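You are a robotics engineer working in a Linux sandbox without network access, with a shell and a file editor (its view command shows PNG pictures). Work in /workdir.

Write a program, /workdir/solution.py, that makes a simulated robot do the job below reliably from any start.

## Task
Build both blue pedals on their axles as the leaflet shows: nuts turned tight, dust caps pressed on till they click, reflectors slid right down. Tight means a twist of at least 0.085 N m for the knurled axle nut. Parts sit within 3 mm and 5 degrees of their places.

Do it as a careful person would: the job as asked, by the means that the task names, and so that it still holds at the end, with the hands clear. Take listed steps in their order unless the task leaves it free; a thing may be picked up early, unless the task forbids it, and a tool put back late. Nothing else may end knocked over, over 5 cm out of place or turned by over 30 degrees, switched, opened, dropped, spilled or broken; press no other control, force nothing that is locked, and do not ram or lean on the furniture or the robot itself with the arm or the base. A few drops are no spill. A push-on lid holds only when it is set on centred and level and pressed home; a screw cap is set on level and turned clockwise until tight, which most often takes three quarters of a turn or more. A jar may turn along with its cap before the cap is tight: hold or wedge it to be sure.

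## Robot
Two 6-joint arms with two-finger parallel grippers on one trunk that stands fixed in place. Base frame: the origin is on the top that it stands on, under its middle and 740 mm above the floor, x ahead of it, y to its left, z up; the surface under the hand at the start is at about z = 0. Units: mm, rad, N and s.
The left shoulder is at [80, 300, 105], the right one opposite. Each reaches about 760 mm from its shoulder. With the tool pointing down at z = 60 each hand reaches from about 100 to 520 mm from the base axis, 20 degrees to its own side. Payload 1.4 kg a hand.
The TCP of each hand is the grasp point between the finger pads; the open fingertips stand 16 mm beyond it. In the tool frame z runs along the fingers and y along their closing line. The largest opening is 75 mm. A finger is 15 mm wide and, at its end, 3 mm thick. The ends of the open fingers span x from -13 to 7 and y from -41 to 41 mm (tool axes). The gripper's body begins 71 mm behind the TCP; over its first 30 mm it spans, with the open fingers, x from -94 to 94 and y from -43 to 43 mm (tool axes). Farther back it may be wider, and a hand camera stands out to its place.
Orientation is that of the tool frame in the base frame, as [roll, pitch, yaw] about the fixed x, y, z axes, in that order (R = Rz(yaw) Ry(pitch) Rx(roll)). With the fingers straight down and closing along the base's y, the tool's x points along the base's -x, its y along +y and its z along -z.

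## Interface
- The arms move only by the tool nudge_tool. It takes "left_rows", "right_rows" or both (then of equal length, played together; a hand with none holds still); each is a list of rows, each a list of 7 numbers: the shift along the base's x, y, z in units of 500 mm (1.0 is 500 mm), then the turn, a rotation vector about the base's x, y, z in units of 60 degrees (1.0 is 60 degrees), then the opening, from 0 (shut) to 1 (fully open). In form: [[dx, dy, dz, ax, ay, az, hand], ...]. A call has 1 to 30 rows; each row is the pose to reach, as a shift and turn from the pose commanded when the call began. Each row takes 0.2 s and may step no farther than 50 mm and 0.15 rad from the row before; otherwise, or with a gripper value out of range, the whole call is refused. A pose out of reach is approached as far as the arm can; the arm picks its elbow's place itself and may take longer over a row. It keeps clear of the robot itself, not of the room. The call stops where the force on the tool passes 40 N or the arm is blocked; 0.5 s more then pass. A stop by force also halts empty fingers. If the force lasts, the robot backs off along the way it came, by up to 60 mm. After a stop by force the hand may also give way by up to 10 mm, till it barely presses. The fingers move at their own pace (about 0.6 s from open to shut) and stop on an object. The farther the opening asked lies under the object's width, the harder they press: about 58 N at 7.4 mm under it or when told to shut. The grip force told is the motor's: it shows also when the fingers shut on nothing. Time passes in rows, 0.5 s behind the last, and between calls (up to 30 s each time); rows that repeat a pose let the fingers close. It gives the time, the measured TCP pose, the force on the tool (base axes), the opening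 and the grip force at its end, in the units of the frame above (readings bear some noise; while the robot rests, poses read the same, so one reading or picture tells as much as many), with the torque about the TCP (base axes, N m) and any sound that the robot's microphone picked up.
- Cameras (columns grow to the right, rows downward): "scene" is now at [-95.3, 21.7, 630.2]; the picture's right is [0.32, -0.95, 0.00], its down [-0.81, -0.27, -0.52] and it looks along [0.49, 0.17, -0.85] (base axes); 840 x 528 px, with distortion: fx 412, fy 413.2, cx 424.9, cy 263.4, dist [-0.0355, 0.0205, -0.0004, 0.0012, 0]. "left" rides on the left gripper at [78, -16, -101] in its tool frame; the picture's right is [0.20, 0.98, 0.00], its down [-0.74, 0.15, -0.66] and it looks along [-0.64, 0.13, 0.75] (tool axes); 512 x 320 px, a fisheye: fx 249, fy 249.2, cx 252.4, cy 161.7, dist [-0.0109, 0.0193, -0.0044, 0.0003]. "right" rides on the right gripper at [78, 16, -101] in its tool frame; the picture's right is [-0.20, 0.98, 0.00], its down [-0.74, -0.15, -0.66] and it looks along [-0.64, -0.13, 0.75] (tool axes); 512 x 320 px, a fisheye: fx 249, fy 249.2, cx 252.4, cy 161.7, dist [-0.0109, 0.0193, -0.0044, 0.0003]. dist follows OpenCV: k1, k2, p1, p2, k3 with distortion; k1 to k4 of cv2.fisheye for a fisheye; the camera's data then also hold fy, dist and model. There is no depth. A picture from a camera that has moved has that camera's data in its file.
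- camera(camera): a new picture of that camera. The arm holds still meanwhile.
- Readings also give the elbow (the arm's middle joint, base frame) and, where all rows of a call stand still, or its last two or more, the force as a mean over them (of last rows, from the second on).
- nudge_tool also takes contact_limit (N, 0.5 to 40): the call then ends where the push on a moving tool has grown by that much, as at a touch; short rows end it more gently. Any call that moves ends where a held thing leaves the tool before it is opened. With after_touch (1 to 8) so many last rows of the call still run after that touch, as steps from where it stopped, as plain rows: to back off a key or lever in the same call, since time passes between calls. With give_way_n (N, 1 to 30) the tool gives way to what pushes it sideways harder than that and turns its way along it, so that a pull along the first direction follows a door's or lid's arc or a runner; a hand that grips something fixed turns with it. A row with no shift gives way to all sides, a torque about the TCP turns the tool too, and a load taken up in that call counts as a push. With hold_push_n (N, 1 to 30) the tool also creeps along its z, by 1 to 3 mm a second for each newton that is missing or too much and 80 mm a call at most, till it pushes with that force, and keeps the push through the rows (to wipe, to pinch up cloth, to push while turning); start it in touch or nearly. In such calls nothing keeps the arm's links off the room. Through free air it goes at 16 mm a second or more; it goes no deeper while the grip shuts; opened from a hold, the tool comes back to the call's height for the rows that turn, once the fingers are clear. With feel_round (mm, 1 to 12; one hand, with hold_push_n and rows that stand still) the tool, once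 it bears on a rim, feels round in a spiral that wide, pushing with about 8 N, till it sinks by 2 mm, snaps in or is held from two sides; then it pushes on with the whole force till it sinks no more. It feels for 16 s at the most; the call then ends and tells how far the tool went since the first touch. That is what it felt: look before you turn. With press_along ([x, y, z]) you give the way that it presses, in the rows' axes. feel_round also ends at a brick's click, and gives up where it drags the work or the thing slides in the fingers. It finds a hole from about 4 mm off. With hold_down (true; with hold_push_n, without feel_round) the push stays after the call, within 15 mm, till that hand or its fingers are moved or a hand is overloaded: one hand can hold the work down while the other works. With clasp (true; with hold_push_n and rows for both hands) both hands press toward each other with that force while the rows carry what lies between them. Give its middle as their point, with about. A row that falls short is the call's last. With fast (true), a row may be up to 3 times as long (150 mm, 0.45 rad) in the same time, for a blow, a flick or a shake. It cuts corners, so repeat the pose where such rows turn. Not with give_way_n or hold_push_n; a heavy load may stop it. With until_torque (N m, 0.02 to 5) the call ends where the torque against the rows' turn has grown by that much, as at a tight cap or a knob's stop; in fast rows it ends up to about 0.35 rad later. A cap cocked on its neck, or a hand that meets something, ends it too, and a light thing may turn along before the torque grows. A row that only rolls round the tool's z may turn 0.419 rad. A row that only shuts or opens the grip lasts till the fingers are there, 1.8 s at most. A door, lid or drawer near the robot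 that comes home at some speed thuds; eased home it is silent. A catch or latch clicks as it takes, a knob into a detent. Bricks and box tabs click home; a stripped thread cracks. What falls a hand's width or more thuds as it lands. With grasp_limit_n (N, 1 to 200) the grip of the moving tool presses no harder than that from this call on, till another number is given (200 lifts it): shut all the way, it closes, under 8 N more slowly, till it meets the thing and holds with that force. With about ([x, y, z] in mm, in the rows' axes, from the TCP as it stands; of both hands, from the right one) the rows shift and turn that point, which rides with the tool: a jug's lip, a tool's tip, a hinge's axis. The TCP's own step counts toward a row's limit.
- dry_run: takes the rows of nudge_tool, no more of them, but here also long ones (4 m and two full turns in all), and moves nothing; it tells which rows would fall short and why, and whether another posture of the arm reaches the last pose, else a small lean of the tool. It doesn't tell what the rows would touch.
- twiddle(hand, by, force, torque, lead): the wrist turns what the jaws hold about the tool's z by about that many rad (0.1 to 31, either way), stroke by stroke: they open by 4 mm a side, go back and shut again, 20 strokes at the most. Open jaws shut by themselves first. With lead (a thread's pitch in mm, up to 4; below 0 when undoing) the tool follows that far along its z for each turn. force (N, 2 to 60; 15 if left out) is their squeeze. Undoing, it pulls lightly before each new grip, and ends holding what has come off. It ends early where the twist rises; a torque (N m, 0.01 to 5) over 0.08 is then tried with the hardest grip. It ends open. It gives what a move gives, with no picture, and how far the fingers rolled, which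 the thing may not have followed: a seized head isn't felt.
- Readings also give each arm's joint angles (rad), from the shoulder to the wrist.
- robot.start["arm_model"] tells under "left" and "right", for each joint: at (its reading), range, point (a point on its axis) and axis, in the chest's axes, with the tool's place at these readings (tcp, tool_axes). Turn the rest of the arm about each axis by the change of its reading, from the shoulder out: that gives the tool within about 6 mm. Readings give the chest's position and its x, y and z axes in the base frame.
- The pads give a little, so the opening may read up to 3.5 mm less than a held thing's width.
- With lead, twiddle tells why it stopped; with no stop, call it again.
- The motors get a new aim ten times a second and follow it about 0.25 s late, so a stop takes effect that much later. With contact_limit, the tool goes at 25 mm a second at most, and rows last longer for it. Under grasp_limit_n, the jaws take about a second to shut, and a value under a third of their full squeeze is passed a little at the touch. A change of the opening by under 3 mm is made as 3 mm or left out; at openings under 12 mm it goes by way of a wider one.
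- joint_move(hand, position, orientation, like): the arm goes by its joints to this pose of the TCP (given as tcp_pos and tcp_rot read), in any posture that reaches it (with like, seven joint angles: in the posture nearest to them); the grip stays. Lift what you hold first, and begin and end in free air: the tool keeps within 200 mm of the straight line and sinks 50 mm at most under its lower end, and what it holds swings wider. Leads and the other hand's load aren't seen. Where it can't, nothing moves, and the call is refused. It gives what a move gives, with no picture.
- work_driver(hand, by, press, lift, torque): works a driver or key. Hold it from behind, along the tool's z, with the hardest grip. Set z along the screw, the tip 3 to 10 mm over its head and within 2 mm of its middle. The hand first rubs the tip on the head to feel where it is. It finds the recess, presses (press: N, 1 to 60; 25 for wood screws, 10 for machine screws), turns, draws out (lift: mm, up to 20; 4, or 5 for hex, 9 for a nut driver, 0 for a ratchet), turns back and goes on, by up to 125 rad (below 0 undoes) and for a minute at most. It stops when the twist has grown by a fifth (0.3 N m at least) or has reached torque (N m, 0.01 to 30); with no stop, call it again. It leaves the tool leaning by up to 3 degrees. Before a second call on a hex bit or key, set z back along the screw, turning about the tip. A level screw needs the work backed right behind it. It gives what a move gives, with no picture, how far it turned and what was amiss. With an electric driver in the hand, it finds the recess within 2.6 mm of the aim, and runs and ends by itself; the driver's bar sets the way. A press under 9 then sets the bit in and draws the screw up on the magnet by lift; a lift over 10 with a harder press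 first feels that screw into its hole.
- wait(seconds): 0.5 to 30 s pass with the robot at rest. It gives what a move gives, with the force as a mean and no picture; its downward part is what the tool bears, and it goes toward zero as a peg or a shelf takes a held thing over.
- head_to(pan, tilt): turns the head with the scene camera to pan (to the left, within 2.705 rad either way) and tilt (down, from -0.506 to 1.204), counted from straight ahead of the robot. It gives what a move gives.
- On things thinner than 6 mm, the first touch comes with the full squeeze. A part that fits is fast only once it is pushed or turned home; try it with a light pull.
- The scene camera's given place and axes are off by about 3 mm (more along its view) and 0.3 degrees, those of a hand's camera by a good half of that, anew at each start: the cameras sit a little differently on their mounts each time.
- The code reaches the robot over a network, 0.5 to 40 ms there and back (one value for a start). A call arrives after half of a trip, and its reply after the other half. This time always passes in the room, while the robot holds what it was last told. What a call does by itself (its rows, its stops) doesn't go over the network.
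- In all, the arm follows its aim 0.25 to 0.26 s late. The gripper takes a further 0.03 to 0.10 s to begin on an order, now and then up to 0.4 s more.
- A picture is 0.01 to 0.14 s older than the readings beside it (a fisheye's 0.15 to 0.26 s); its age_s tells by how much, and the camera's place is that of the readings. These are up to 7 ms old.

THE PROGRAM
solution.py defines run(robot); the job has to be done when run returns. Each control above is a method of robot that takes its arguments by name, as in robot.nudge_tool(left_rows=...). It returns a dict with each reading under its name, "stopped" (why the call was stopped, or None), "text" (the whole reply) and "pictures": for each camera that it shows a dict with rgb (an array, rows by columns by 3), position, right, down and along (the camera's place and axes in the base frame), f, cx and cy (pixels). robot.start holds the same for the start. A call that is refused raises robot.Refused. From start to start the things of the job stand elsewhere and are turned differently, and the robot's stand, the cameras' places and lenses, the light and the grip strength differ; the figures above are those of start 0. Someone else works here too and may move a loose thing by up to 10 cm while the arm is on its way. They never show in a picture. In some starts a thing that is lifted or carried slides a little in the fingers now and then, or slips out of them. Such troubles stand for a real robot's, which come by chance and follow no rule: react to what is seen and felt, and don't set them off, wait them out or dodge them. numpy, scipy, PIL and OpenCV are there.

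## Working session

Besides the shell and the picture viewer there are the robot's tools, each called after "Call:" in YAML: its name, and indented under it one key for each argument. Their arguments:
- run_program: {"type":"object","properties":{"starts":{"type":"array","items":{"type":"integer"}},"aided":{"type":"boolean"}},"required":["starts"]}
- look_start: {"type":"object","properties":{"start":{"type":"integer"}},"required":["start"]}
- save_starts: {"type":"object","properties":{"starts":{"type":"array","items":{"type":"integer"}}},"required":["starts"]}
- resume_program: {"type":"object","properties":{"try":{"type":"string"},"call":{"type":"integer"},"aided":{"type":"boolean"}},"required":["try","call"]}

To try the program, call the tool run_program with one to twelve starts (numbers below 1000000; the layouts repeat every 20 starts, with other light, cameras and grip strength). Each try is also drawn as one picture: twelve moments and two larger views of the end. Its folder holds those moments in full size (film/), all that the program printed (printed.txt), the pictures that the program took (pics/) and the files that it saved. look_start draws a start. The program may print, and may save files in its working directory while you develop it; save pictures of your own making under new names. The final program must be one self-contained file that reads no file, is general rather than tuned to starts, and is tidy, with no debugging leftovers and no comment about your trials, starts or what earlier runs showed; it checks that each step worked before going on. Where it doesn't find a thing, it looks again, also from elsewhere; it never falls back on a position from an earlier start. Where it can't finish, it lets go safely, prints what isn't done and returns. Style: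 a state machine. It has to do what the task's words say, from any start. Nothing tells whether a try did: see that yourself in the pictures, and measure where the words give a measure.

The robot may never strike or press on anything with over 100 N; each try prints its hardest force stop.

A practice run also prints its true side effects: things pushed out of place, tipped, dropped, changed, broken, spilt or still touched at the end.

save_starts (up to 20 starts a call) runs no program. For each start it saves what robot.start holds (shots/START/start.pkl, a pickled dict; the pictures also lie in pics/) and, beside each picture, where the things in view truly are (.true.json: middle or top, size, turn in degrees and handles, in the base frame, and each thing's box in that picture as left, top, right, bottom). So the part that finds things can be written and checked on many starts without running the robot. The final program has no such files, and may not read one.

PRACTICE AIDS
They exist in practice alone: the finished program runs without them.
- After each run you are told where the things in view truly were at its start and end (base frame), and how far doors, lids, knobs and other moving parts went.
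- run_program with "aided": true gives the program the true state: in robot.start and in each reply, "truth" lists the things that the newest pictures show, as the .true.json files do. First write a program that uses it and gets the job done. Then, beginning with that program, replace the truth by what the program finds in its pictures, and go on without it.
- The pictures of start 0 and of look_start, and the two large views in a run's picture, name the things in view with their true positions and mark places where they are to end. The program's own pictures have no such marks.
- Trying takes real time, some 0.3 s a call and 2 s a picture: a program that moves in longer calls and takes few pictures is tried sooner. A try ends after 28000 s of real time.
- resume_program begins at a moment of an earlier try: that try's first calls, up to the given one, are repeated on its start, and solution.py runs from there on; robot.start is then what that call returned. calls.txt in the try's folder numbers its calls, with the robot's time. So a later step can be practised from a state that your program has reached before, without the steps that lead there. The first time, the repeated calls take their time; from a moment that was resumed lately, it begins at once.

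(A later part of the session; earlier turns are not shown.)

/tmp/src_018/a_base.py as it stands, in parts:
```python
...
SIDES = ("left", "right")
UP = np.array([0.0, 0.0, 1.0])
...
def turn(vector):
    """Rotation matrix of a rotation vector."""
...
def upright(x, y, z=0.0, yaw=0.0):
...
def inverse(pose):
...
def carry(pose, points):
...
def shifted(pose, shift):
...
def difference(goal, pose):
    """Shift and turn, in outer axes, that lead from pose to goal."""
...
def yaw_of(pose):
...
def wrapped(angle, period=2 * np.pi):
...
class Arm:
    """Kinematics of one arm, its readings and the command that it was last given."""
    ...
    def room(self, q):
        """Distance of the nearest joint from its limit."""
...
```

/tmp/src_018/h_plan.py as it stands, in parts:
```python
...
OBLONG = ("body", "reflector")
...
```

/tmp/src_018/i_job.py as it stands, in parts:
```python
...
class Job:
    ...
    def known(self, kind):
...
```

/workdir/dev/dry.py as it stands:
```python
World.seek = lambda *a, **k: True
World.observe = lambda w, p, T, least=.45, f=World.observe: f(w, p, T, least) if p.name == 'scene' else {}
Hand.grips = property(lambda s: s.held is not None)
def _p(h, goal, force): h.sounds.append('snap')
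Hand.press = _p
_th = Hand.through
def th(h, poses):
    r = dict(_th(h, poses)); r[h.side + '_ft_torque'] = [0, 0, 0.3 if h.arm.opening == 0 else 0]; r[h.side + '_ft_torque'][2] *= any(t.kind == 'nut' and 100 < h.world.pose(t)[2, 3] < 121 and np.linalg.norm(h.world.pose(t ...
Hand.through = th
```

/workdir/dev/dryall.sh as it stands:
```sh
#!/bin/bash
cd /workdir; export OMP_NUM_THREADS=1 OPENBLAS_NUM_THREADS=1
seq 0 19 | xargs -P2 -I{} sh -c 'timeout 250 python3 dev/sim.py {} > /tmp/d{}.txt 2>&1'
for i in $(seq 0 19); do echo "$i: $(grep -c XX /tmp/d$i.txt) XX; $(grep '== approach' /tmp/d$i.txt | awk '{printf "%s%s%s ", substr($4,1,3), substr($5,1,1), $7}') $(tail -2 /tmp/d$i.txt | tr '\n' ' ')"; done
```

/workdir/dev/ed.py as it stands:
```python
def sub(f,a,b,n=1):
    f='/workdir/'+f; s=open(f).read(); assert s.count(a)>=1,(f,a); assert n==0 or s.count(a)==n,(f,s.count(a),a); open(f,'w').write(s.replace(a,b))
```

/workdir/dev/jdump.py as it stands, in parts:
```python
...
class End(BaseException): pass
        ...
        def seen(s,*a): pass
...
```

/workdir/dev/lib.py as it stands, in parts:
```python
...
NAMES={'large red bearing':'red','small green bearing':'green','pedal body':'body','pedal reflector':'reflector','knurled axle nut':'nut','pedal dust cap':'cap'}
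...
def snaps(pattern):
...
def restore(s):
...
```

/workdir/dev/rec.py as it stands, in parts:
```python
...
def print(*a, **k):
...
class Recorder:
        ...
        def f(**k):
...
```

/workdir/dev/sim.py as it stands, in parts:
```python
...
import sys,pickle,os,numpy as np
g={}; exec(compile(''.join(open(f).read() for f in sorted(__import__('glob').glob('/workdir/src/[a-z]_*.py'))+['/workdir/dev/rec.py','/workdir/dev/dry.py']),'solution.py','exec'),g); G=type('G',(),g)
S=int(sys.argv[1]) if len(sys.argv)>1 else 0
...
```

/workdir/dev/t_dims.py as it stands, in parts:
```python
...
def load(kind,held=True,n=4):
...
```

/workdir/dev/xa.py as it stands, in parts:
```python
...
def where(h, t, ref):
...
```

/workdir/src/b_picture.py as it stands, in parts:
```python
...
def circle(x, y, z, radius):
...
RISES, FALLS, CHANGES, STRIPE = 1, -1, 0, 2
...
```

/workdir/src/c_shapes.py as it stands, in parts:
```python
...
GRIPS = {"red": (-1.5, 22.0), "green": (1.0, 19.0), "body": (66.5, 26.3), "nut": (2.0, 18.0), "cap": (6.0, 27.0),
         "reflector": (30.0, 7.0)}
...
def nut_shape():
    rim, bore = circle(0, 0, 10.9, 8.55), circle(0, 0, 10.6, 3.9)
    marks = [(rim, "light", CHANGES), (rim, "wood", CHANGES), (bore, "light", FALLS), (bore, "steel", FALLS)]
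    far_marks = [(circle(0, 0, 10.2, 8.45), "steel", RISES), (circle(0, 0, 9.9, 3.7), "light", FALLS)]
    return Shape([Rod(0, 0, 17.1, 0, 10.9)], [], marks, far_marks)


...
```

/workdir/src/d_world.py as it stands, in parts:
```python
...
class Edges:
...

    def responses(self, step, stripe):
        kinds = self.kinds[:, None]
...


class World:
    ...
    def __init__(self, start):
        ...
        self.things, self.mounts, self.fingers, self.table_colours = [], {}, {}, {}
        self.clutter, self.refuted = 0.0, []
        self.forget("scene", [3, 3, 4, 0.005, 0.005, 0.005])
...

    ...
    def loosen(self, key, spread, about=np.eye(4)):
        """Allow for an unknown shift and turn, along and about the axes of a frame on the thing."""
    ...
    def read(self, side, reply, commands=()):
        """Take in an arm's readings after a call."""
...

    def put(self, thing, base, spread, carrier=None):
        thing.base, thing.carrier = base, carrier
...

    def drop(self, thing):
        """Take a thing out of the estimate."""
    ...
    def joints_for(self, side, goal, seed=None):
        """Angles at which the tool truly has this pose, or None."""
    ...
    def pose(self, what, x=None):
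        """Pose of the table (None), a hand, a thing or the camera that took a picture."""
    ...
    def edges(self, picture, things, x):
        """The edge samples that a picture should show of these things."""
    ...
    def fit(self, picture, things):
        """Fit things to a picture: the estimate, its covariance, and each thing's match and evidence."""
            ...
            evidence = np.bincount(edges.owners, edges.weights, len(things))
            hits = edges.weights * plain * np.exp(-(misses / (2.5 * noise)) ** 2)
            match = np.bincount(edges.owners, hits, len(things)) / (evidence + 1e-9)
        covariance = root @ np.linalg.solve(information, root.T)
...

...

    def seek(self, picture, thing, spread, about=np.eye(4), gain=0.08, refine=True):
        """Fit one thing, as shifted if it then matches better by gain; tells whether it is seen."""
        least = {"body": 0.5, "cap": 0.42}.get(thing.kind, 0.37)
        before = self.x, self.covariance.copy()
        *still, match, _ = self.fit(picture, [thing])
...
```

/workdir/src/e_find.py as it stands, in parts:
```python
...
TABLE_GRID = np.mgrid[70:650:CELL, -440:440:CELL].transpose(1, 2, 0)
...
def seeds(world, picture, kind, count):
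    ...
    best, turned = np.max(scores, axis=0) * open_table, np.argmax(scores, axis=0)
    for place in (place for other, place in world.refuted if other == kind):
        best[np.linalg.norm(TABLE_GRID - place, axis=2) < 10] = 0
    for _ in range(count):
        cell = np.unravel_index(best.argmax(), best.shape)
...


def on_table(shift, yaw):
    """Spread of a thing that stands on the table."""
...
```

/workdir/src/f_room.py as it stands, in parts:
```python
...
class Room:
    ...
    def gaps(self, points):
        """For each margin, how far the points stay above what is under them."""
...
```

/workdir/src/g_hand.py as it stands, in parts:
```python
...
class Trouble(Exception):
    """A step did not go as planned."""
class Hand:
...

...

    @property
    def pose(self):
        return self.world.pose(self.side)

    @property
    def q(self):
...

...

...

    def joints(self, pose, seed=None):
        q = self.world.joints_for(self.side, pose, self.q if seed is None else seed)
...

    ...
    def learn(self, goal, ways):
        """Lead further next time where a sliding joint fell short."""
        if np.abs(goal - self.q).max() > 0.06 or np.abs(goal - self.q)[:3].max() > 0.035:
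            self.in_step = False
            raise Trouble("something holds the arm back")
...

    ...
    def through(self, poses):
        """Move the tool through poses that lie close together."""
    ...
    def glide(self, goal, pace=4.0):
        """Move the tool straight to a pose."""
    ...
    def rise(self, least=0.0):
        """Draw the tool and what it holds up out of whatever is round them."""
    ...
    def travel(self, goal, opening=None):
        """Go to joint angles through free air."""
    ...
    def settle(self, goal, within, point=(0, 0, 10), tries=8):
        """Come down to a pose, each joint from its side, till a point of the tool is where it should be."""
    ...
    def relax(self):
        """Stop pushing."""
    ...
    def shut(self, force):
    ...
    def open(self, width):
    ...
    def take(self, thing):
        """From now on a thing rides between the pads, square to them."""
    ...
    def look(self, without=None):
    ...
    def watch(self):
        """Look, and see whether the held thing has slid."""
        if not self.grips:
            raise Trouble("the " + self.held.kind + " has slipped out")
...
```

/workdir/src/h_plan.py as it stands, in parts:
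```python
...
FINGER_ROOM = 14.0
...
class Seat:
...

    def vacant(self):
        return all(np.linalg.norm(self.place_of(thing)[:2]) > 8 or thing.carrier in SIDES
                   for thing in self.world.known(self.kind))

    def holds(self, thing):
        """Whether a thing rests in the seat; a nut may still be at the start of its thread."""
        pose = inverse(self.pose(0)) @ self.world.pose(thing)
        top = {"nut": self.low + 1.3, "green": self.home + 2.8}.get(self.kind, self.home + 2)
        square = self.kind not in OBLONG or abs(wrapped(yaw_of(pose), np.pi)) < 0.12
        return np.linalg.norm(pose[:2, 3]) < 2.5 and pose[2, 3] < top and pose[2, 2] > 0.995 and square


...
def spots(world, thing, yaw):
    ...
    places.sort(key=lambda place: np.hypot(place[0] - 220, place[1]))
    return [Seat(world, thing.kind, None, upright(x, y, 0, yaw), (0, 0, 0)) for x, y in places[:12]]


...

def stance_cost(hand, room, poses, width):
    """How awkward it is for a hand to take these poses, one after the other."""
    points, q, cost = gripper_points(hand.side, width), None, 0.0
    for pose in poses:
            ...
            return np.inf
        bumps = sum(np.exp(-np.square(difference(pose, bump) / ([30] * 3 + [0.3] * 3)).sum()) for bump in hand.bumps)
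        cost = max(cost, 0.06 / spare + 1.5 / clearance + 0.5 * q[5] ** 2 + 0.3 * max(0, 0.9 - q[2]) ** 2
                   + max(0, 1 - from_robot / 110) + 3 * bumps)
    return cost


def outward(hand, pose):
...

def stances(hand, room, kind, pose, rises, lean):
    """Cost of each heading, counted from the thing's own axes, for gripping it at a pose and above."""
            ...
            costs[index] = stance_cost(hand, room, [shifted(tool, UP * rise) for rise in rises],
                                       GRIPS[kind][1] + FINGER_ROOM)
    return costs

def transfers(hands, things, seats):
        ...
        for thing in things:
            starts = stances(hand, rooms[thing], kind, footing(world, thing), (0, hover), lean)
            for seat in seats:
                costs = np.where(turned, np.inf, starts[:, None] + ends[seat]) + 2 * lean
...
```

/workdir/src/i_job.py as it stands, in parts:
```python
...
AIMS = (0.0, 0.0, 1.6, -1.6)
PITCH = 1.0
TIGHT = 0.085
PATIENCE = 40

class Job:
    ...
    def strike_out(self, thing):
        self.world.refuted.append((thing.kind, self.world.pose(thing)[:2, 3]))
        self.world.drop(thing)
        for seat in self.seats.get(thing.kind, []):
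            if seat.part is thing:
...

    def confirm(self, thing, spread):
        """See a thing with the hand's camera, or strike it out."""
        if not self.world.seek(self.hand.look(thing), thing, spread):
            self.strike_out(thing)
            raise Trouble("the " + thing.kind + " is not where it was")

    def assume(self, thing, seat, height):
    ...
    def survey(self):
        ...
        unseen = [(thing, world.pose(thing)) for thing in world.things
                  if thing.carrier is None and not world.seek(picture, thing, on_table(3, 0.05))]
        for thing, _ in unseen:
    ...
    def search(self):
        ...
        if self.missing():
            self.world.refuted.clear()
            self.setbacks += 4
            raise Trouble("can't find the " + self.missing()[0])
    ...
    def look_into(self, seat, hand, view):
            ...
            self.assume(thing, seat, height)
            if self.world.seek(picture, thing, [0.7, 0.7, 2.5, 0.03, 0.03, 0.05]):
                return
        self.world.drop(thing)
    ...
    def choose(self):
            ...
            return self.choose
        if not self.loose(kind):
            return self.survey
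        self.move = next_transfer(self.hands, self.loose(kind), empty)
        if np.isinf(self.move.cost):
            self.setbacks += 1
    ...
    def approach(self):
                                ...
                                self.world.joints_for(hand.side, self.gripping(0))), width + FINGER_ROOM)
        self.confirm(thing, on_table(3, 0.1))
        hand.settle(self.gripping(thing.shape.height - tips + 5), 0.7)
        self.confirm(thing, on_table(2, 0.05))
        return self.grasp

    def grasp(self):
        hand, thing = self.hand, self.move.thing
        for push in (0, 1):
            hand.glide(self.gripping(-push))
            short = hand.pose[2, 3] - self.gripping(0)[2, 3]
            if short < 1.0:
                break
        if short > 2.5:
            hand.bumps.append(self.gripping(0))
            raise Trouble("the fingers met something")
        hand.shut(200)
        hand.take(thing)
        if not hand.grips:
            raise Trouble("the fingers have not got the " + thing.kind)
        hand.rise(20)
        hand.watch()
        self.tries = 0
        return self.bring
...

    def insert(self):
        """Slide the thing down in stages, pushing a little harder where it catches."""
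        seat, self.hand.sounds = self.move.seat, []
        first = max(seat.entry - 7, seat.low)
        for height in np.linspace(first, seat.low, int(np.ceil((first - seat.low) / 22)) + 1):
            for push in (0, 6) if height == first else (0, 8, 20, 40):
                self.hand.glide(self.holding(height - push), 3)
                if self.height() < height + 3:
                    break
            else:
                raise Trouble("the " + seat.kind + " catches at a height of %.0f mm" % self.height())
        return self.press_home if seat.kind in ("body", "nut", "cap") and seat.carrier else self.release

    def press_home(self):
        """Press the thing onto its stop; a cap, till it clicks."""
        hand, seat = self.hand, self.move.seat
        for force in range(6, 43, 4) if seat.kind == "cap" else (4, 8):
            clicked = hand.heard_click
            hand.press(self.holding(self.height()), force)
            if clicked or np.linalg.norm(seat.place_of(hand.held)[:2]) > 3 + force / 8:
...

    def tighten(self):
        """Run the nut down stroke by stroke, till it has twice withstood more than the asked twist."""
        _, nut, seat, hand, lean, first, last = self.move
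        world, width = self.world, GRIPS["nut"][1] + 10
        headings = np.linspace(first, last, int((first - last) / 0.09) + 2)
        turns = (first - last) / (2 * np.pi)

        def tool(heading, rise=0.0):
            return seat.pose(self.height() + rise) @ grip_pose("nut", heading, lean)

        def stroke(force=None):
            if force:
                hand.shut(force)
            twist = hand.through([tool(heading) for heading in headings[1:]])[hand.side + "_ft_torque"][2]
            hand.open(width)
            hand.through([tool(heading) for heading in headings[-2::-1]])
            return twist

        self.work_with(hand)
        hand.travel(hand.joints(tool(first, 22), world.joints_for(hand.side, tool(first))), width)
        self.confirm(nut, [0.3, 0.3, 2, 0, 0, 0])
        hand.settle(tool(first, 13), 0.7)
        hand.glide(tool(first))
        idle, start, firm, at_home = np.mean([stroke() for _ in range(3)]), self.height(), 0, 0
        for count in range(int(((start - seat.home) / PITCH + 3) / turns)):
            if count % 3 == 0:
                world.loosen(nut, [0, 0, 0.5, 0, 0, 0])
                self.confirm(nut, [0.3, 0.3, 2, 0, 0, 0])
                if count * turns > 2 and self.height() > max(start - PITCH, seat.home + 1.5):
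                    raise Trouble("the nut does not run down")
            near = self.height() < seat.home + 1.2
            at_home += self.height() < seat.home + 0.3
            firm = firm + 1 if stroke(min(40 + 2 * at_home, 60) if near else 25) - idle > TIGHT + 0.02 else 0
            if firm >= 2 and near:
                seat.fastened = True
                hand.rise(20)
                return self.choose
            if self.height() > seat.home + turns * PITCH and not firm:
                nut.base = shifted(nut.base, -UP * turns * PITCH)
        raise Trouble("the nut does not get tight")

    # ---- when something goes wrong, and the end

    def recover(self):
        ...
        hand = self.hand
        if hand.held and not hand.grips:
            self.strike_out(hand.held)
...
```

```bash
cd /workdir; export OMP_NUM_THREADS=1 OPENBLAS_NUM_THREADS=1
(timeout 500 python3 dev/t_nut.py "
S,C,F=RISES,CHANGES,FALLS
trial('s1 w0 l0 bs',[(rim,'steel',S),(rim,'wood',C),(rim,'light',C),(bore,'steel',F)])
trial('s0 w0 l0 bs',[(rim,'steel',C),(rim,'wood',C),(rim,'light',C),(bore,'steel',F)])
trial('s0 l0 bs',[(rim,'steel',C),(rim,'light',C),(bore,'steel',F)])
trial('s0 w0 bs',[(rim,'steel',C),(rim,'wood',C),(bore,'steel',F)])
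trial('s0 w0 l0',[(rim,'steel',C),(rim,'wood',C),(rim,'light',C)])
" > /tmp/a1.txt) &
cp -r src /tmp/src_020
timeout 500 python3 dev/t_nut.py "
import inspect
src=open('/workdir/src/d_world.py').read(); a=src.index('    def fit('); b=src.index('    def observe(')
body=src[a:b].replace('''            match = np.bincount(edges.owners, hits, len(things)) / (evidence + 1e-9)''','''            same = np.unique(np.c_[edges.points, edges.owners], axis=0, return_inverse=True)[1].ravel()
            best = np.zeros(edges.count); np.maximum.at(best, same, hits)
            match = np.bincount(edges.owners, best[same], len(things)) / (evidence + 1e-9)''')
exec('class W2:\n'+body); World.fit=W2.fit
S,C,F=RISES,CHANGES,FALLS
trial('MAX s0 w0 l0 bs',[(rim,'steel',C),(rim,'wood',C),(rim,'light',C),(bore,'steel',F)])
trial('MAX s0 w0 bs',[(rim,'steel',C),(rim,'wood',C),(bore,'steel',F)])
trial('MAX s1 w0 bs',[(rim,'steel',S),(rim,'wood',C),(bore,'steel',F)])
trial('MAX s1 w0 l0 bs bl',[(rim,'steel',S),(rim,'wood',C),(rim,'light',C),(bore,'steel',F),(bore,'light',F)])
"; wait; cat /tmp/a1.txt
```

```text
MAX s0 w0 l0 bs axle(60) [0.51 0.6  0.63] med 0.88 | held(95) [0.46 0.48 0.48] med 0.69 | neg axle(22) [0.49 0.53 0.69] med 0.29 | neg table(42) [0.23 0.23 0.29] med 0.10 | table(42) [0.46 0.52 0.56] med 0.81
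MAX s0 w0 bs axle(60) [0.49 0.56 0.61] med 0.84 | held(95) [0.34 0.41 0.42] med 0.64 | neg axle(22) [0.31 0.33 0.45] med 0.24 | neg table(42) [0.14 0.15 0.15] med 0.06 | table(42) [0.45 0.48 0.57] med 0.75
MAX s1 w0 bs axle(60) [0.59 0.62 0.63] med 0.85 | held(95) [0.37 0.44 0.45] med 0.67 | neg axle(22) [0.34 0.36 0.47] med 0.22 | neg table(42) [0.11 0.12 0.14] med 0.02 | table(42) [0.56 0.57 0.64] med 0.77
MAX s1 w0 l0 bs bl axle(60) [0.62 0.67 0.67] med 0.84 | held(95) [0.48 0.52 0.53] med 0.68 | neg axle(22) [0.42 0.52 0.62] med 0.31 | neg table(42) [0.24 0.27 0.28] med 0.12 | table(42) [0.58 0.61 0.66] med 0.80
s1 w0 l0 bs axle(60) [0.42 0.45 0.47] med 0.85 | held(95) [0.31 0.32 0.35] med 0.53 | neg axle(22) [0.35 0.4  0.55] med 0.23 | neg table(42) [0.15 0.15 0.18] med 0.04 | table(42) [0.36 0.39 0.4 ] med 0.75
s0 w0 l0 bs axle(60) [0.37 0.44 0.48] med 0.84 | held(95) [0.33 0.33 0.36] med 0.57 | neg axle(22) [0.35 0.37 0.49] med 0.24 | neg table(42) [0.16 0.16 0.22] med 0.08 | table(42) [0.31 0.36 0.37] med 0.74
s0 l0 bs axle(60) [0.38 0.44 0.48] med 0.83 | held(95) [0.31 0.32 0.35] med 0.55 | neg axle(22) [0.26 0.27 0.32] med 0.20 | neg table(42) [0.14 0.16 0.17] med 0.08 | table(42) [0.31 0.46 0.46] med 0.74
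s0 w0 bs axle(60) [0.4  0.45 0.47] med 0.80 | held(95) [0.3  0.32 0.33] med 0.54 | neg axle(22) [0.25 0.25 0.35] med 0.19 | neg table(42) [0.12 0.13 0.13] med 0.03 | table(42) [0.34 0.35 0.39] med 0.68
s0 w0 l0 axle(60) [0.4  0.44 0.46] med 0.91 | held(95) [0.3  0.35 0.35] med 0.60 | neg axle(22) [0.54 0.59 0.62] med 0.27 | neg table(42) [0.16 0.17 0.18] med 0.10 | table(42) [0.29 0.3  0.31] med 0.75
```

```bash
cd /workdir; export OMP_NUM_THREADS=1 OPENBLAS_NUM_THREADS=1
python3 - <<'E'
exec(open('/workdir/dev/ed.py').read())
sub('src/d_world.py','''            hits = edges.weights * plain * np.exp(-(misses / (2.5 * noise)) ** 2)
''','''            hits = edges.best_channel(edges.weights * plain * np.exp(-(misses / (2.5 * noise)) ** 2))
''')
sub('src/d_world.py','''    def responses(self, step, stripe):''','''    def best_channel(self, values):
        """A point that is sought in several channels counts by the best of them."""
        same = np.unique(np.c_[self.points, self.owners], axis=0, return_inverse=True)[1].ravel()
        best = np.zeros(self.count)
        np.maximum.at(best, same, values)
        return best[same]

    def responses(self, step, stripe):''')
sub('src/c_shapes.py','''    rim, bore = circle(0, 0, 10.9, 8.55), circle(0, 0, 10.6, 3.9)
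    marks = [(rim, "light", CHANGES), (rim, "wood", CHANGES), (bore, "light", FALLS), (bore, "steel", FALLS)]
''','''    rim = circle(0, 0, 10.9, 8.55)
    marks = [(rim, "steel", RISES), (rim, "wood", CHANGES), (circle(0, 0, 10.6, 3.9), "steel", FALLS)]
''')
E
cat > dev/t_all.py <<'E'
exec(open('/workdir/dev/lib.py').read())
R={};cnt={}
for s in snaps(sys.argv[1]):
    if s['kind'] not in sys.argv[2].split(','): continue
    w,pic,t=restore(s); p=carry(w.pose(t),(0,0,t.shape.height/2))
    ok=any(NAMES.get(u['name'])==t.kind and np.linalg.norm(u['centre']-p)<7 for u in s['truth'])
    g='held' if isinstance(t.carrier,str) else 'seat' if s['state'] in('check','tighten') else 'loose'
    key=(s['run'],g,s['state'],s['t']); cnt[key]=cnt.get(key,0)+1
    if not ok or cnt[key]>1: continue
    if g!='held': w.loosen(t,[1,1,1.5*(g=='seat'),0,0,.02])
    _,_,m,e=w.fit(pic,[t]); R.setdefault((t.kind,g),[]).append((m[0],s['run'][9:],s['call']))
    if g=='loose':
        t.base=inverse(w.pose(t.carrier))@shifted(w.pose(t),turn(UP*s['call'])@(t.shape.reach*.6+20,0,0)); w.loosen(t,on_table(3,.1)); _,_,m,e=w.fit(pic,[t]); R.setdefault((t.kind,'neg'),[]).append((m[0]*(e[0]>2),s['run'][9:],s['call']))
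for k,v in sorted(R.items()):
    v.sort(reverse=k[1]=='neg'); print(k,len(v),'med %.2f'%np.median([x[0] for x in v]),' '.join('%.2f(%s:%d)'%x for x in v[:4]))
E
timeout 500 python3 dev/t_all.py '020*' red,green,cap > /tmp/a1.txt & timeout 500 python3 dev/t_all.py '020*' body,reflector; wait; cat /tmp/a1.txt
```

```text
('body', 'held') 96 med 0.73 0.16(107:334) 0.20(100:222) 0.21(105:294) 0.28(102:332)
('body', 'loose') 24 med 0.76 0.65(107:377) 0.71(103:233) 0.71(109:237) 0.72(110:221)
('body', 'neg') 24 med 0.09 0.20(104:211) 0.19(101:305) 0.16(102:249) 0.15(105:282)
('body', 'seat') 24 med 0.77 0.64(109:319) 0.67(107:423) 0.71(103:271) 0.73(108:236)
('reflector', 'held') 108 med 0.61 0.40(105:1176) 0.45(107:962) 0.47(105:1166) 0.47(107:956)
('reflector', 'loose') 34 med 0.71 0.63(105:1123) 0.64(109:1273) 0.64(109:1328) 0.64(107:948)
('reflector', 'neg') 34 med 0.16 0.94(108:1063) 0.85(109:1126) 0.82(104:796) 0.34(108:1001)
('reflector', 'seat') 36 med 0.67 0.50(105:1181) 0.52(107:1001) 0.53(107:932) 0.56(109:1365)
('cap', 'held') 54 med 0.67 0.52(105:909) 0.56(104:765) 0.57(110:959) 0.58(105:901)
('cap', 'loose') 18 med 0.93 0.64(101:770) 0.77(107:786) 0.78(109:971) 0.85(104:713)
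('cap', 'neg') 18 med 0.04 0.22(108:828) 0.15(111:1186) 0.09(101:729) 0.08(100:973)
('cap', 'seat') 18 med 0.57 0.49(101:767) 0.54(101:800) 0.54(107:854) 0.55(104:779)
('green', 'held') 72 med 0.75 0.31(111:678) 0.61(102:574) 0.64(102:578) 0.64(106:314)
('green', 'loose') 24 med 0.87 0.81(110:340) 0.81(103:430) 0.82(104:376) 0.82(111:566)
('green', 'neg') 24 med 0.12 0.27(100:608) 0.23(103:430) 0.22(100:537) 0.21(106:298)
('green', 'seat') 22 med 0.80 0.73(103:546) 0.73(106:324) 0.73(109:513) 0.74(102:603)
('red', 'held') 72 med 0.73 0.65(102:160) 0.66(107:107) 0.66(108:136) 0.68(106:75)
('red', 'loose') 24 med 0.86 0.73(107:43) 0.73(109:138) 0.74(102:217) 0.76(105:132)
('red', 'neg') 24 med 0.09 0.20(110:85) 0.19(100:58) 0.17(106:55) 0.14(102:217)
('red', 'seat') 24 med 0.85 0.74(109:168) 0.75(105:157) 0.75(107:128) 0.77(103:156)
```

```bash
cd /workdir; export OMP_NUM_THREADS=1 OPENBLAS_NUM_THREADS=1; cat > dev/j4.py <<'E'
exec(open('/workdir/dev/lib.py').read())
start=pickle.load(open('/workdir/data/s0/log.pkl','rb'))[0]['rep']; A={s:Arm(start,s) for s in SIDES}
D=[]
for f in sorted(glob.glob('/workdir/snaps/%s*.j'%sys.argv[1])):
    J=pickle.load(open(f,'rb'))
    for i,j in enumerate(J):
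        if 'link' not in j or j['state'] not in('approach','bring','tighten'): continue
        g=next(k['goal'] for k in J[i::-1] if k['goal'] is not None); a=A[j['side']]
        if abs(g[0][-1]-g[1]).max()<.15 or (j['state']=='tighten' and np.linalg.norm(a.pose(g[0][-1])[:3,3]-a.pose(g[1])[:3,3])<15): continue
        d=a.pose(j['link'])[:3,3]-a.pose(g[0][-1])[:3,3]; p=a.pose(j['link'])[:3,3]-a.foot
        D.append((d[2],np.hypot(*d[:2]),np.hypot(*p[:2]),f[-5:-2],j['call'],j['state'],j['ways'],(j['link']-g[0][-1])*1000,(j['cmd'][-1]-j['q'])*1000))
D.sort(key=lambda d:d[0]); np.set_printoptions(precision=0)
for d in D[:7]+D[-5:]: print('%.1f %.1f reach %.0f'%d[:3],*d[3:])
print(len(D),np.std([d[0] for d in D]),np.sort([d[1] for d in D])[-5:])
E
python3 dev/j4.py 020 | sed 's/\. / /g; s/\.\]/]/g; s/  */ /g'
```

```text
-10.6 5.3 reach 416 102 310 approach [ 1 1 1 -1 -1 -1] [ 3 8 23 -1 -2 2] [ 6 16 -9 -15 -12 -14]
-6.6 2.4 reach 448 107 391 bring [ 1 1 -1 1 -1 -1] [ 5 10 6 6 2 4] [ 3 22 -31 17 -18 -18]
-6.4 1.7 reach 439 104 224 bring [ 1 1 -1 1 1 1] [ 5 5 14 2 6 3] [ 6 25 -38 21 12 11]
-5.3 2.5 reach 460 105 293 bring [ 1 -1 1 -1 1 1] [ 3 3 11 5 -2 -4] [ 3 -40 4 -25 17 19]
-4.8 4.3 reach 439 109 632 approach [ 1 1 -1 -1 -1 -1] [ 8 8 6 -4 -3 -0] [ 0 25 -31 -16 -13 -13]
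-4.6 1.2 reach 423 110 1068 bring [ 1 1 -1 1 -1 -1] [ 0 1 17 -7 -1 -3] [ 9 32 -39 31 -16 -11]
-4.5 0.7 reach 430 109 296 bring [ 1 -1 1 -1 -1 -1] [ -1 16 -11 17 1 -4] [ 7 -50 25 -36 -20 -8]
5.3 5.0 reach 373 103 751 approach [ 0 -1 1 -1 1 -1] [ -3 -8 -6 -19 -2 -5] [ 4 -19 23 -7 18 -8]
5.4 5.1 reach 289 102 471 approach [ 1 1 1 -1 -1 1] [ 2 -5 -14 -2 -1 10] [ 6 18 16 -19 -12 5]
5.5 0.3 reach 270 100 1180 approach [-1 -1 1 1 -1 -1] [ 0 4 -27 20 0 -0] [ -9 -26 41 2 -16 -15]
6.0 4.0 reach 301 109 590 bring [-1 -1 1 -1 -1 -1] [-11 -15 -7 8 2 -2] [ 3 -8 16 -27 -17 -11]
7.3 5.0 reach 293 104 375 approach [ 1 1 1 -1 -1 -1] [ 2 -11 -14 -2 -2 -2] [ 8 16 17 -25 -13 -10]
402 2.256668496606848 [ 9 11 11 11 13]
```

```bash
cd /workdir; export OMP_NUM_THREADS=1 OPENBLAS_NUM_THREADS=1
python3 - <<'E'
exec(open('/workdir/dev/ed.py').read())
# world
sub('src/d_world.py','self.clutter, self.refuted = 0.0, []','self.clutter, self.misses = 0.0, []')
sub('src/d_world.py','''    def put(self, thing,''','''    def refuted(self, kind, places):
        """Whether a hand has twice failed to find this kind of thing at these places."""
        return sum(np.linalg.norm(places - place, axis=-1) < 10 for other, place in self.misses if other == kind) > 1

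    def put(self, thing,''')
sub('src/d_world.py','''    def seek(self, picture, thing, spread, about=np.eye(4), gain=0.08, refine=True):
        """Fit one thing, as shifted if it then matches better by gain; tells whether it is seen."""
        least = {"body": 0.5, "cap": 0.42}.get(thing.kind, 0.37)
''','''    def in_sight(self, picture, thing):
        return self.edges(picture, [thing], self.x).weights.sum() > 3

    def seek(self, picture, thing, spread, about=np.eye(4), gain=0.08, refine=True, least=0.4):
        """Fit one thing, as shifted if it then matches better by gain; tells whether it is seen."""
        least = max(least, 0.5 * (thing.kind == "body"))
''')
sub('src/e_find.py','''    for place in (place for other, place in world.refuted if other == kind):
        best[np.linalg.norm(TABLE_GRID - place, axis=2) < 10] = 0
''','''    best = np.where(world.refuted(kind, TABLE_GRID), 0, best)
''')
# hand
sub('src/g_hand.py','''        if np.abs(goal - self.q).max() > 0.06 or np.abs(goal - self.q)[:3].max() > 0.035:
''','''        miss = difference(self.arm.pose(goal), self.arm.pose(self.q))
        if np.linalg.norm(miss[:3]) > 22 or np.linalg.norm(miss[3:]) > 0.1:
''')
sub('src/g_hand.py','''    @property
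    def grips(self):
        """Whether the fingers are as far apart as the held thing is wide."""
        return self.held is not None and -3.8 < self.arm.width - GRIPS[self.held.kind][1] < 2
''','''    @property
    def overhang(self):
        """How much lower on the held thing the fingertips are than planned."""
        return max(0.0, GRIPS[self.held.kind][0] - carry(inverse(self.own), (7, 0, 16))[2])
''')
sub('src/g_hand.py','''    def joints(self, pose, seed=None):''','''    def grips(self, thing):
        """Whether the fingers are as far apart as a thing is wide."""
        return -3.8 < self.arm.width - GRIPS[thing.kind][1] < 2

    def joints(self, pose, seed=None):''')
sub('src/g_hand.py','if not self.grips:','if not self.grips(self.held):')
# plan
sub('src/h_plan.py','''        top = {"nut": self.low + 1.3, "green": self.home + 2.8}.get(self.kind, self.home + 2)
        square = self.kind not in OBLONG or abs(wrapped(yaw_of(pose), np.pi)) < 0.12
        return np.linalg.norm(pose[:2, 3]) < 2.5 and pose[2, 3] < top and pose[2, 2] > 0.995 and square
''','''        top = {"nut": self.low + 1.3, "green": self.home + 2.8}.get(self.kind, self.home + 2)
        square = self.kind not in OBLONG or abs(wrapped(yaw_of(pose), np.pi)) < 0.12
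        return self.fits(thing) and pose[2, 3] < top and pose[2, 2] > 0.995 and square
''')
sub('src/h_plan.py','''    def holds(self, thing):''','''    def fits(self, thing):
        """Whether a thing is somewhere on its way into the seat."""
        place = self.place_of(thing)
        return np.linalg.norm(place[:2]) < 2.5 and self.home - 4 < place[2] < self.entry + 4

    def holds(self, thing):''')
sub('src/h_plan.py','''    return [Seat(world, thing.kind, None, upright(x, y, 0, yaw), (0, 0, 0)) for x, y in places[:12]]''',
'''    heights = (8, max(0, 1 - GRIPS[thing.kind][0]), 0)
    return [Seat(world, thing.kind, None, upright(x, y, 0, yaw), heights) for x, y in places[:12]]''')
sub('src/h_plan.py','''def stance_cost(hand, room, poses, width):
    """How awkward it is for a hand to take these poses, one after the other."""
''','''def stance_cost(hand, room, poses, width, target=None):
    """How awkward it is for a hand to take these poses, one after the other, and to see a target from them."""
''')
sub('src/h_plan.py','''        cost = max(cost, 0.06 / spare + 1.5 / clearance + 0.5 * q[5] ** 2 + 0.3 * max(0, 0.9 - q[2]) ** 2
                   + max(0, 1 - from_robot / 110) + 3 * bumps)
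''','''        eye, reach = (pose @ hand.world.mounts[hand.side])[:3, 3], np.linalg.norm((pose[:3, 3] - hand.arm.foot)[:2])
        blind = target is not None and room.gaps(np.linspace(target, eye, 40)[3:])[1] < 0
        cost = max(cost, 0.06 / spare + 1.5 / clearance + 0.5 * q[5] ** 2 + max(0, reach - 450) / 120
                   + max(0, 1 - from_robot / 110) + 3 * (bumps + blind))
''')
sub('src/h_plan.py','''def stances(hand, room, kind, pose, rises, lean):''','''def stances(hand, room, kind, pose, rises, lean, target=None):''')
sub('src/h_plan.py','''                                       GRIPS[kind][1] + FINGER_ROOM)
    return costs''','''                                       GRIPS[kind][1] + FINGER_ROOM, target)
    return costs''')
sub('src/h_plan.py','''            starts = stances(hand, rooms[thing], kind, footing(world, thing), (0, hover), lean)
''','''            top = carry(world.pose(thing), UP * thing.shape.height)
            starts = stances(hand, rooms[thing], kind, footing(world, thing), (0, hover), lean, top)
''')
# job
sub('src/i_job.py','PATIENCE = 40','PATIENCE = 24')
sub('src/i_job.py','''        self.world.refuted.append((thing.kind, self.world.pose(thing)[:2, 3]))
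        self.world.drop(thing)
''','''        self.world.drop(thing)
''')
sub('src/i_job.py','''    def confirm(self, thing, spread):
        """See a thing with the hand's camera, or strike it out."""
        if not self.world.seek(self.hand.look(thing), thing, spread):
            self.strike_out(thing)
            raise Trouble("the " + thing.kind + " is not where it was")
''','''    def miss(self, thing, complaint):
        """Come at a thing from another side next time; strike it out when it is missed twice."""
        place = self.world.pose(thing)[:2, 3]
        self.hand.bumps.append(self.hand.pose)
        self.world.misses.append((thing.kind, place))
        if self.world.refuted(thing.kind, place):
            self.strike_out(thing)
        raise Trouble(complaint)

    def sees(self, thing, spread):
        return self.world.seek(self.hand.look(thing), thing, spread)

    def confirm(self, thing, spread):
        """See a thing in its seat, or strike it out."""
        if not self.sees(thing, spread):
            self.strike_out(thing)
            raise Trouble("the " + thing.kind + " is not seen in its seat")
''')
sub('src/i_job.py','''                  if thing.carrier is None and not world.seek(picture, thing, on_table(3, 0.05))]''',
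'''                  if thing.carrier is None and world.in_sight(picture, thing)
                  and not world.seek(picture, thing, on_table(3, 0.05))]''')
sub('src/i_job.py','self.world.refuted.clear()\n            self.setbacks += 4','self.world.misses.clear()\n            self.setbacks += 4')
sub('src/i_job.py','''            if self.world.seek(picture, thing, [0.7, 0.7, 2.5, 0.03, 0.03, 0.05]):
''','''            if self.world.seek(picture, thing, [0.7, 0.7, 2.5, 0.03, 0.03, 0.05], least=0.5) and seat.fits(thing):
''')
sub('src/i_job.py','''        self.confirm(thing, on_table(3, 0.1))
        hand.settle(self.gripping(thing.shape.height - tips + 5), 0.7)
        self.confirm(thing, on_table(2, 0.05))
        return self.grasp
''','''        if self.sees(thing, on_table(3, 0.1)):
            hand.settle(self.gripping(thing.shape.height - tips + 6), 0.7)
            if self.sees(thing, on_table(2, 0.05)):
                return self.grasp
        self.miss(thing, "the " + thing.kind + " is not where it was")
''')
s=open('/workdir/src/i_job.py').read()
a=s.index('    def grasp(self):'); b=s.index('        hand.rise(20)\n        hand.watch()')
s=s[:a]+'''    def grasp(self):
        """Lower the fingers round the thing, shut them and lift it."""
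        hand, thing = self.hand, self.move.thing
        for push in (0, 1, 4):
            hand.glide(self.gripping(-push))
            short = hand.pose[2, 3] - self.gripping(0)[2, 3]
            if short < 1.5 + push / 2:
                break
        else:
            self.miss(thing, "the fingers met something")
        if short < -2.5:
            hand.glide(self.gripping(-1))
        hand.shut(200)
        if not hand.grips(thing):
            self.miss(thing, "the fingers have not got the " + thing.kind)
        hand.take(thing)
'''+s[b:]
a=s.index('    def insert(self):'); b=s.index('    def press_home(self):')
s=s[:a]+'''    def insert(self):
        """Slide the thing down in stages, pushing a little harder where it catches."""
        hand, seat = self.hand, self.move.seat
        pressed = seat.kind in ("body", "nut", "cap") and seat.carrier is not None
        low = seat.low if pressed else seat.low + hand.overhang
        first, hand.sounds = max(seat.entry - 7, low), []
        for height in np.linspace(first, low, int(np.ceil((first - low) / 22)) + 1):
            for push in (0, 6) if height == first else (0, 6, 16, 30):
                hand.glide(self.holding(height - push), 3)
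                if self.height() < height + 3:
                    break
            else:
                if seat.carrier is not None:
                    raise Trouble("the " + seat.kind + " catches at a height of %.0f mm" % self.height())
        if push and not pressed:
            hand.relax()
        return self.press_home if pressed else self.release

'''+s[b:]
a=s.index('    def tighten(self):'); b=s.index('    # ---- when something goes wrong')
s=s[:a]+'''    def tighten(self):
        """Run the nut down stroke by stroke, till it has twice withstood more than the asked twist."""
        _, nut, seat, hand, lean, first, last = self.move
        world, width, middle = self.world, GRIPS["nut"][1] + 10, min(first, last + SHORT_STROKE)

        def tool(heading, rise=0.0):
            return seat.pose(self.height() + rise) @ grip_pose("nut", heading, lean)

        def swing(begin, end, sink=0.0):
            shares = np.linspace(0, 1, int(abs(end - begin) / 0.09) + 2)[1:]
            return hand.through([tool(begin + (end - begin) * share, -sink * share) for share in shares])

        def stroke(begin, force=None):
            """Go back to a heading and turn from there; tells the twist at the end."""
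            swing(last, begin)
            if force:
                hand.shut(force)
                if not hand.grips(nut):
                    self.miss(nut, "the fingers have not got the nut")
            twist = swing(begin, last, sink * bool(force))[hand.side + "_ft_torque"][2]
            if force:
                hand.open(width)
            return twist

        self.work_with(hand)
        hand.travel(hand.joints(tool(last, 22), world.joints_for(hand.side, tool(last))), width)
        self.confirm(nut, [0.3, 0.3, 2, 0, 0, 0])
        hand.settle(tool(last, 13), 0.7)
        hand.glide(tool(last))
        idle, start = np.mean([stroke(middle) for _ in range(3)]), self.height()
        turned, seen_at, firm, sink = 0.0, 0.0, 0, 0.0
        while turned < (start - seat.home) / PITCH + 4:
            if turned > seen_at + 0.6:
                world.loosen(nut, [0, 0, 0.4, 0, 0, 0])
                self.sees(nut, [0.3, 0.3, 2, 0, 0, 0])
                seen_at, sink = turned, 6.0 * (self.height() > max(start - PITCH / 2, seat.home + 2))
            near = self.height() < seat.home + 1.2
            begin = middle if firm or self.height() < seat.home + 0.2 else first
            force = np.clip(40 + 10 * (turned - (start - seat.home) / PITCH), 40, 60) if near else 25
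            firm = firm + 1 if stroke(begin, force) - idle > TIGHT + 0.02 else 0
            if firm >= 2 and near:
                seat.fastened = True
                hand.rise(20)
                return self.choose
            turns = (begin - last) / (2 * np.pi)
            turned += turns
            if self.height() > seat.home + turns * PITCH and not firm:
                nut.base = shifted(nut.base, -UP * turns * PITCH)
        self.setbacks += 2
        raise Trouble("the nut does not get tight")

'''+s[b:]
s=s.replace('PITCH = 1.0\n','PITCH = 1.0\nSHORT_STROKE = np.radians(50)\n')
s=s.replace('if hand.held and not hand.grips:','if hand.held and not hand.grips(hand.held):')
open('/workdir/src/i_job.py','w').write(s)
sub('dev/dry.py','Hand.grips = property(lambda s: s.held is not None)','Hand.grips = lambda s, t: True')
E
grep -n "def recover" -A20 src/i_job.py; (timeout 200 python3 dev/sim.py 2 > /tmp/d2.txt 2>&1 &  timeout 200 python3 dev/sim.py 9 > /tmp/d9.txt 2>&1; wait); grep -h "XX\|== approach\|== tighten\|dry run\|Error\|done\|built" /tmp/d2.txt /tmp/d9.txt | cut -c1-100
```

```text
409:    def recover(self):
410-        """Get the hand free; then try the seat again, or look where things are now."""
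411-        hand = self.hand
412-        if hand.held and not hand.grips(hand.held):
413-            self.strike_out(hand.held)
414-            hand.held = None
415-        if not hand.held:
416-            hand.open(min(hand.arm.width + FINGER_ROOM, 75) if hand.arm.grip > 5 else hand.arm.opening)
417-        elif np.linalg.norm(self.move.seat.place_of(hand.held)[:2]) < 3 and not hand.comes_loose():
418-            return self.release
419-        hand.rise(10)
420-        if not hand.in_step:
421-            hand.get_in_step(hand.leading(hand.lifted(hand.q, 10)))
422-        if not hand.held:
423-            return self.survey if self.setbacks < PATIENCE else self.finish
424-        self.tries += 1
425-        return self.bring if self.tries < len(AIMS) and self.setbacks < PATIENCE else self.set_down
426-
427-    def set_down(self):
428-        """Take the held thing to a free spot, where it can be gripped anew."""
429-        move, room = self.move, Room(self.world)
#142 == approach red left cost 1.3 lean 12 -165 -135 from [220.4  19.9  13. ]
#211 == approach red right cost 1.3 lean 12 -90 -60 from [ 222.4 -200.    13. ]
#232 == approach body right cost 1.4 lean 24 -60 -60 from [ 275.8 -110.7   -0. ]
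#256 == approach body left cost 1.5 lean 24 -135 -135 from [402.8  56.    0. ]
#397 == approach green left cost 1.5 lean 12 -150 -135 from [219.9  74.9  13. ]
#467 == approach green right cost 1.7 lean 12 -120 -60 from [ 222.9 -255.    13. ]
#486 == approach nut left cost 2.5 lean 12 -30 -135 from [402.1 134.2   0. ]
#507 == tighten nut left cost 0.0 lean 18 -74 -194 from [335.5  30.9 125.8]
#512    XX NameError("cannot access free variable 'sink' where it is not associated with a value in 
    os.chdir('/tmp'); g['run'](Dry()); print('dry run ok, dry_run calls',Dry.count)
NameError: cannot access free variable 'sink' where it is not associated with a value in enclosing s
#142 == approach red left cost 1.1 lean 12 -150 -120 from [198.6 -39.3  13. ]
#204 == approach red left cost 1.4 lean 12 -90 -135 from [204.7 180.7  13. ]
#224 == approach body left cost 1.4 lean 24 -120 -120 from [418.4 261.1  -0. ]
#248 == approach body right cost 2.0 lean 30 -15 -15 from [ 405.1 -138.1   -0. ]
#436 == approach green left cost 1.7 lean 18 -165 -135 from [197.1 -94.2  13. ]
#522 == approach green left cost 1.8 lean 12 -75 -135 from [206.2 235.6  13. ]
#562 == approach nut left cost 2.5 lean 12 -60 -135 from [306.3 -58.4   0. ]
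#582 == tighten nut left cost 0.0 lean 12 -73 -193 from [336.9  40.4 125.8]
#587    XX NameError("cannot access free variable 'sink' where it is not associated with a value in 
    os.chdir('/tmp'); g['run'](Dry()); print('dry run ok, dry_run calls',Dry.count)
NameError: cannot access free variable 'sink' where it is not associated with a value in enclosing s
```

```bash
cd /workdir; export OMP_NUM_THREADS=1 OPENBLAS_NUM_THREADS=1
python3 - <<'E'
exec(open('/workdir/dev/ed.py').read())
sub('src/i_job.py','def stroke(begin, force=None):','def stroke(begin, force=None, sink=0.0):')
sub('src/i_job.py','swing(begin, last, sink * bool(force))','swing(begin, last, sink)')
sub('src/i_job.py','stroke(begin, force) - idle','stroke(begin, force, sink) - idle')
sub('src/i_job.py','''            hand.open(min(hand.arm.width + FINGER_ROOM, 75) if hand.arm.grip > 5 else hand.arm.opening)
''','''            pinching = hand.arm.grip > 5 and hand.arm.width > 3
            hand.open(min(hand.arm.width + FINGER_ROOM, 75) if pinching else hand.arm.opening)
''')
sub('src/i_job.py','''        if not self.loose(kind):
            return self.survey
        self.move = next_transfer(self.hands, self.loose(kind), empty)
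''','''        things = self.loose(kind)
        if not things:
            return self.survey
        for thing, seat in product(things, empty):
            if seat.blocked_by(thing):
                things, empty = [thing], [seat]
        self.move = next_transfer(self.hands, things, empty)
''')
sub('src/h_plan.py','''    def vacant(self):
        return all(np.linalg.norm(self.place_of(thing)[:2]) > 8 or thing.carrier in SIDES
                   for thing in self.world.known(self.kind))
''','''    def blocked_by(self, thing):
        return thing.carrier not in SIDES and np.linalg.norm(self.place_of(thing)[:2]) < 8

    def vacant(self):
        return not any(self.blocked_by(thing) for thing in self.world.known(self.kind))
''')
sub('src/h_plan.py','''        bumps = sum(np.exp(-np.square(difference(pose, bump) / ([30] * 3 + [0.3] * 3)).sum()) for bump in hand.bumps)
        eye, reach = (pose @ hand.world.mounts[hand.side])[:3, 3], np.linalg.norm((pose[:3, 3] - hand.arm.foot)[:2])
        blind = target is not None and room.gaps(np.linspace(target, eye, 40)[3:])[1] < 0
        cost = max(cost, 0.06 / spare + 1.5 / clearance + 0.5 * q[5] ** 2 + max(0, reach - 450) / 120
                   + max(0, 1 - from_robot / 110) + 3 * (bumps + blind))
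''','''        reach, doubt = np.linalg.norm((pose[:3, 3] - hand.arm.foot)[:2]), 0
        if target is not None:
            sight = np.linspace(target, (pose @ hand.world.mounts[hand.side])[:3, 3], 40)[3:]
            likeness = [difference(pose, bump) / ([30] * 3 + [0.3] * 3) for bump in hand.bumps]
            doubt = (room.gaps(sight)[1] < 0) + sum(np.exp(-like @ like) for like in likeness)
        cost = max(cost, 0.06 / spare + 1.5 / clearance + 0.5 * q[5] ** 2 + max(0, reach - 450) / 120
                   + max(0, 1 - from_robot / 110) + 3 * doubt)
''')
E
timeout 570 dev/dryall.sh
```

```text
0: 0 XX; redl1.2 redr1.4 bodr2.2 bodl2.5 grel1.5 grer1.7 nutl2.5 nutr2.7 capl1.5 capr1.7 refl1.9 refl1.8 refr3.2 refl3.3  Both pedals are built. dry run ok, dry_run calls 320 
1: 0 XX; redl1.3 redr1.4 bodl1.5 bodr1.6 grel1.5 grer1.7 nutl2.5 nutr2.6 capr1.4 capl1.8 refl2.7 refl2.9 refl3.0 refr3.2  Both pedals are built. dry run ok, dry_run calls 214 
2: 0 XX; redl1.3 redr1.3 bodr1.4 bodl1.5 grel1.5 grer1.7 nutl2.5 nutr2.6 capl1.5 capr1.6 refr3.0 refr3.0 refr3.2 refl3.3  Both pedals are built. dry run ok, dry_run calls 496 
3: 0 XX; redl1.2 redr1.4 bodl1.9 bodr2.1 grel1.6 grer1.6 nutr2.7 nutl2.8 capr1.4 capl1.5 refl1.8 refl1.8 refl3.4 refr3.7  Both pedals are built. dry run ok, dry_run calls 566 
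4: 0 XX; redl1.2 redr1.4 bodl1.4 bodr1.5 grel1.5 grer1.6 nutr2.7 nutl2.7 capl1.5 capr1.6 refl1.7 refl2.9 refl3.0 refr3.4  Both pedals are built. dry run ok, dry_run calls 228 
5: 0 XX; redl1.3 redl1.4 bodl1.9 bodr2.1 grel1.6 grel1.6 nutl2.5 nutr3.0 capl1.5 capl1.9 refl2.7 refl2.7 refl3.0 refl3.2  Both pedals are built. dry run ok, dry_run calls 404 
6: 0 XX; redl1.2 redr1.4 bodr1.6 bodl1.7 grel1.5 grer1.7 nutr2.7 nutl2.7 capl1.3 capr1.6 refl2.0 refl2.2 refr3.1 refl3.5  Both pedals are built. dry run ok, dry_run calls 338 
7: 0 XX; redl1.2 redr1.4 bodl1.6 bodl1.7 grel1.5 grer1.7 nutl2.5 nutr2.7 capl1.5 capr1.7 refl1.7 refl2.0 refl3.1 refr3.3  Both pedals are built. dry run ok, dry_run calls 350 
8: 0 XX; redl1.2 redr1.4 bodl1.6 bodl2.0 grel1.5 grer1.7 nutr2.7 nutl2.8 capl1.5 capr1.7 refl2.9 refl3.0 refl3.1 refr3.4  Both pedals are built. dry run ok, dry_run calls 366 
9: 0 XX; redl1.1 redl1.4 bodl1.4 bodr2.0 grel1.7 grel1.8 nutl2.5 nutl3.0 capl1.2 capr1.4 refl3.2 refl2.8 refl3.3 refl3.8  Both pedals are built. dry run ok, dry_run calls 590 
10: 0 XX; redr1.4 redl1.4 bodl1.9 bodr2.4 grer1.6 grel1.6 nutr2.7 nutl3.0 capl1.2 capr1.6 refl2.6 refl2.9 refl3.0 refr3.4  Both pedals are built. dry run ok, dry_run calls 310 
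11: 0 XX; redl1.2 redr1.5 bodr1.5 bodl1.5 grel1.5 grer2.0 nutl2.5 nutr2.7 capl1.3 capr1.4 refr2.3 refl2.8 refr2.9 refr3.4  Both pedals are built. dry run ok, dry_run calls 670 
12: 0 XX; redl1.2 redr1.4 bodl2.2 bodl2.5 grel1.5 grer1.6 nutl2.5 nutr2.7 capl1.6 capr1.6 refl1.9 refl1.9 refl3.1 refr3.3  Both pedals are built. dry run ok, dry_run calls 334 
13: 0 XX; redl1.3 redr1.4 bodl1.6 bodr2.4 grer1.6 grel1.7 nutl2.5 nutr2.7 capl1.5 capr1.7 refl1.8 refl1.8 refl3.3 refr3.6  Both pedals are built. dry run ok, dry_run calls 594 
14: 0 XX; redr1.2 redl1.3 bodl1.4 bodr1.5 grel1.5 grer1.7 nutl2.5 nutr2.5 capl1.5 capr1.5 refr2.6 refl2.6 refl2.7 refr3.6  Both pedals are built. dry run ok, dry_run calls 654 
15: 0 XX; redl1.2 redr1.4 bodl1.5 bodr1.6 grel1.5 grer1.6 nutl2.5 nutr3.1 capl1.2 capr1.9 refl3.0 refl3.1 refr3.1 refl3.2  Both pedals are built. dry run ok, dry_run calls 158 
16: 0 XX; redl1.2 redr1.4 bodr1.6 bodl1.9 grel1.5 grer1.6 nutl2.7 nutl2.8 capl1.5 capr1.6 refl2.8 refl2.8 refl3.2 refr3.2  Both pedals are built. dry run ok, dry_run calls 360 
17: 0 XX; redl1.3 redr1.3 bodl1.5 bodr1.7 grel1.5 grer1.5 nutl2.5 nutr2.9 capl1.3 capr1.6 refl3.0 refr3.0 refl3.1 refr3.3  Both pedals are built. dry run ok, dry_run calls 247 
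18: 0 XX; redl1.2 redr1.4 bodr1.7 bodl1.7 grel1.5 grer1.6 nutl2.5 nutr2.7 capl1.5 capr1.6 refl1.8 refl2.0 refl3.0 refr3.3  Both pedals are built. dry run ok, dry_run calls 242 
19: 0 XX; redl1.3 redr1.4 bodl1.5 bodr1.8 grer1.6 grel1.6 nutl2.7 nutr2.7 capl1.5 capr1.6 refl2.8 refl2.7 refl3.2 refr3.3  Both pedals are built. dry run ok, dry_run calls 442 
```

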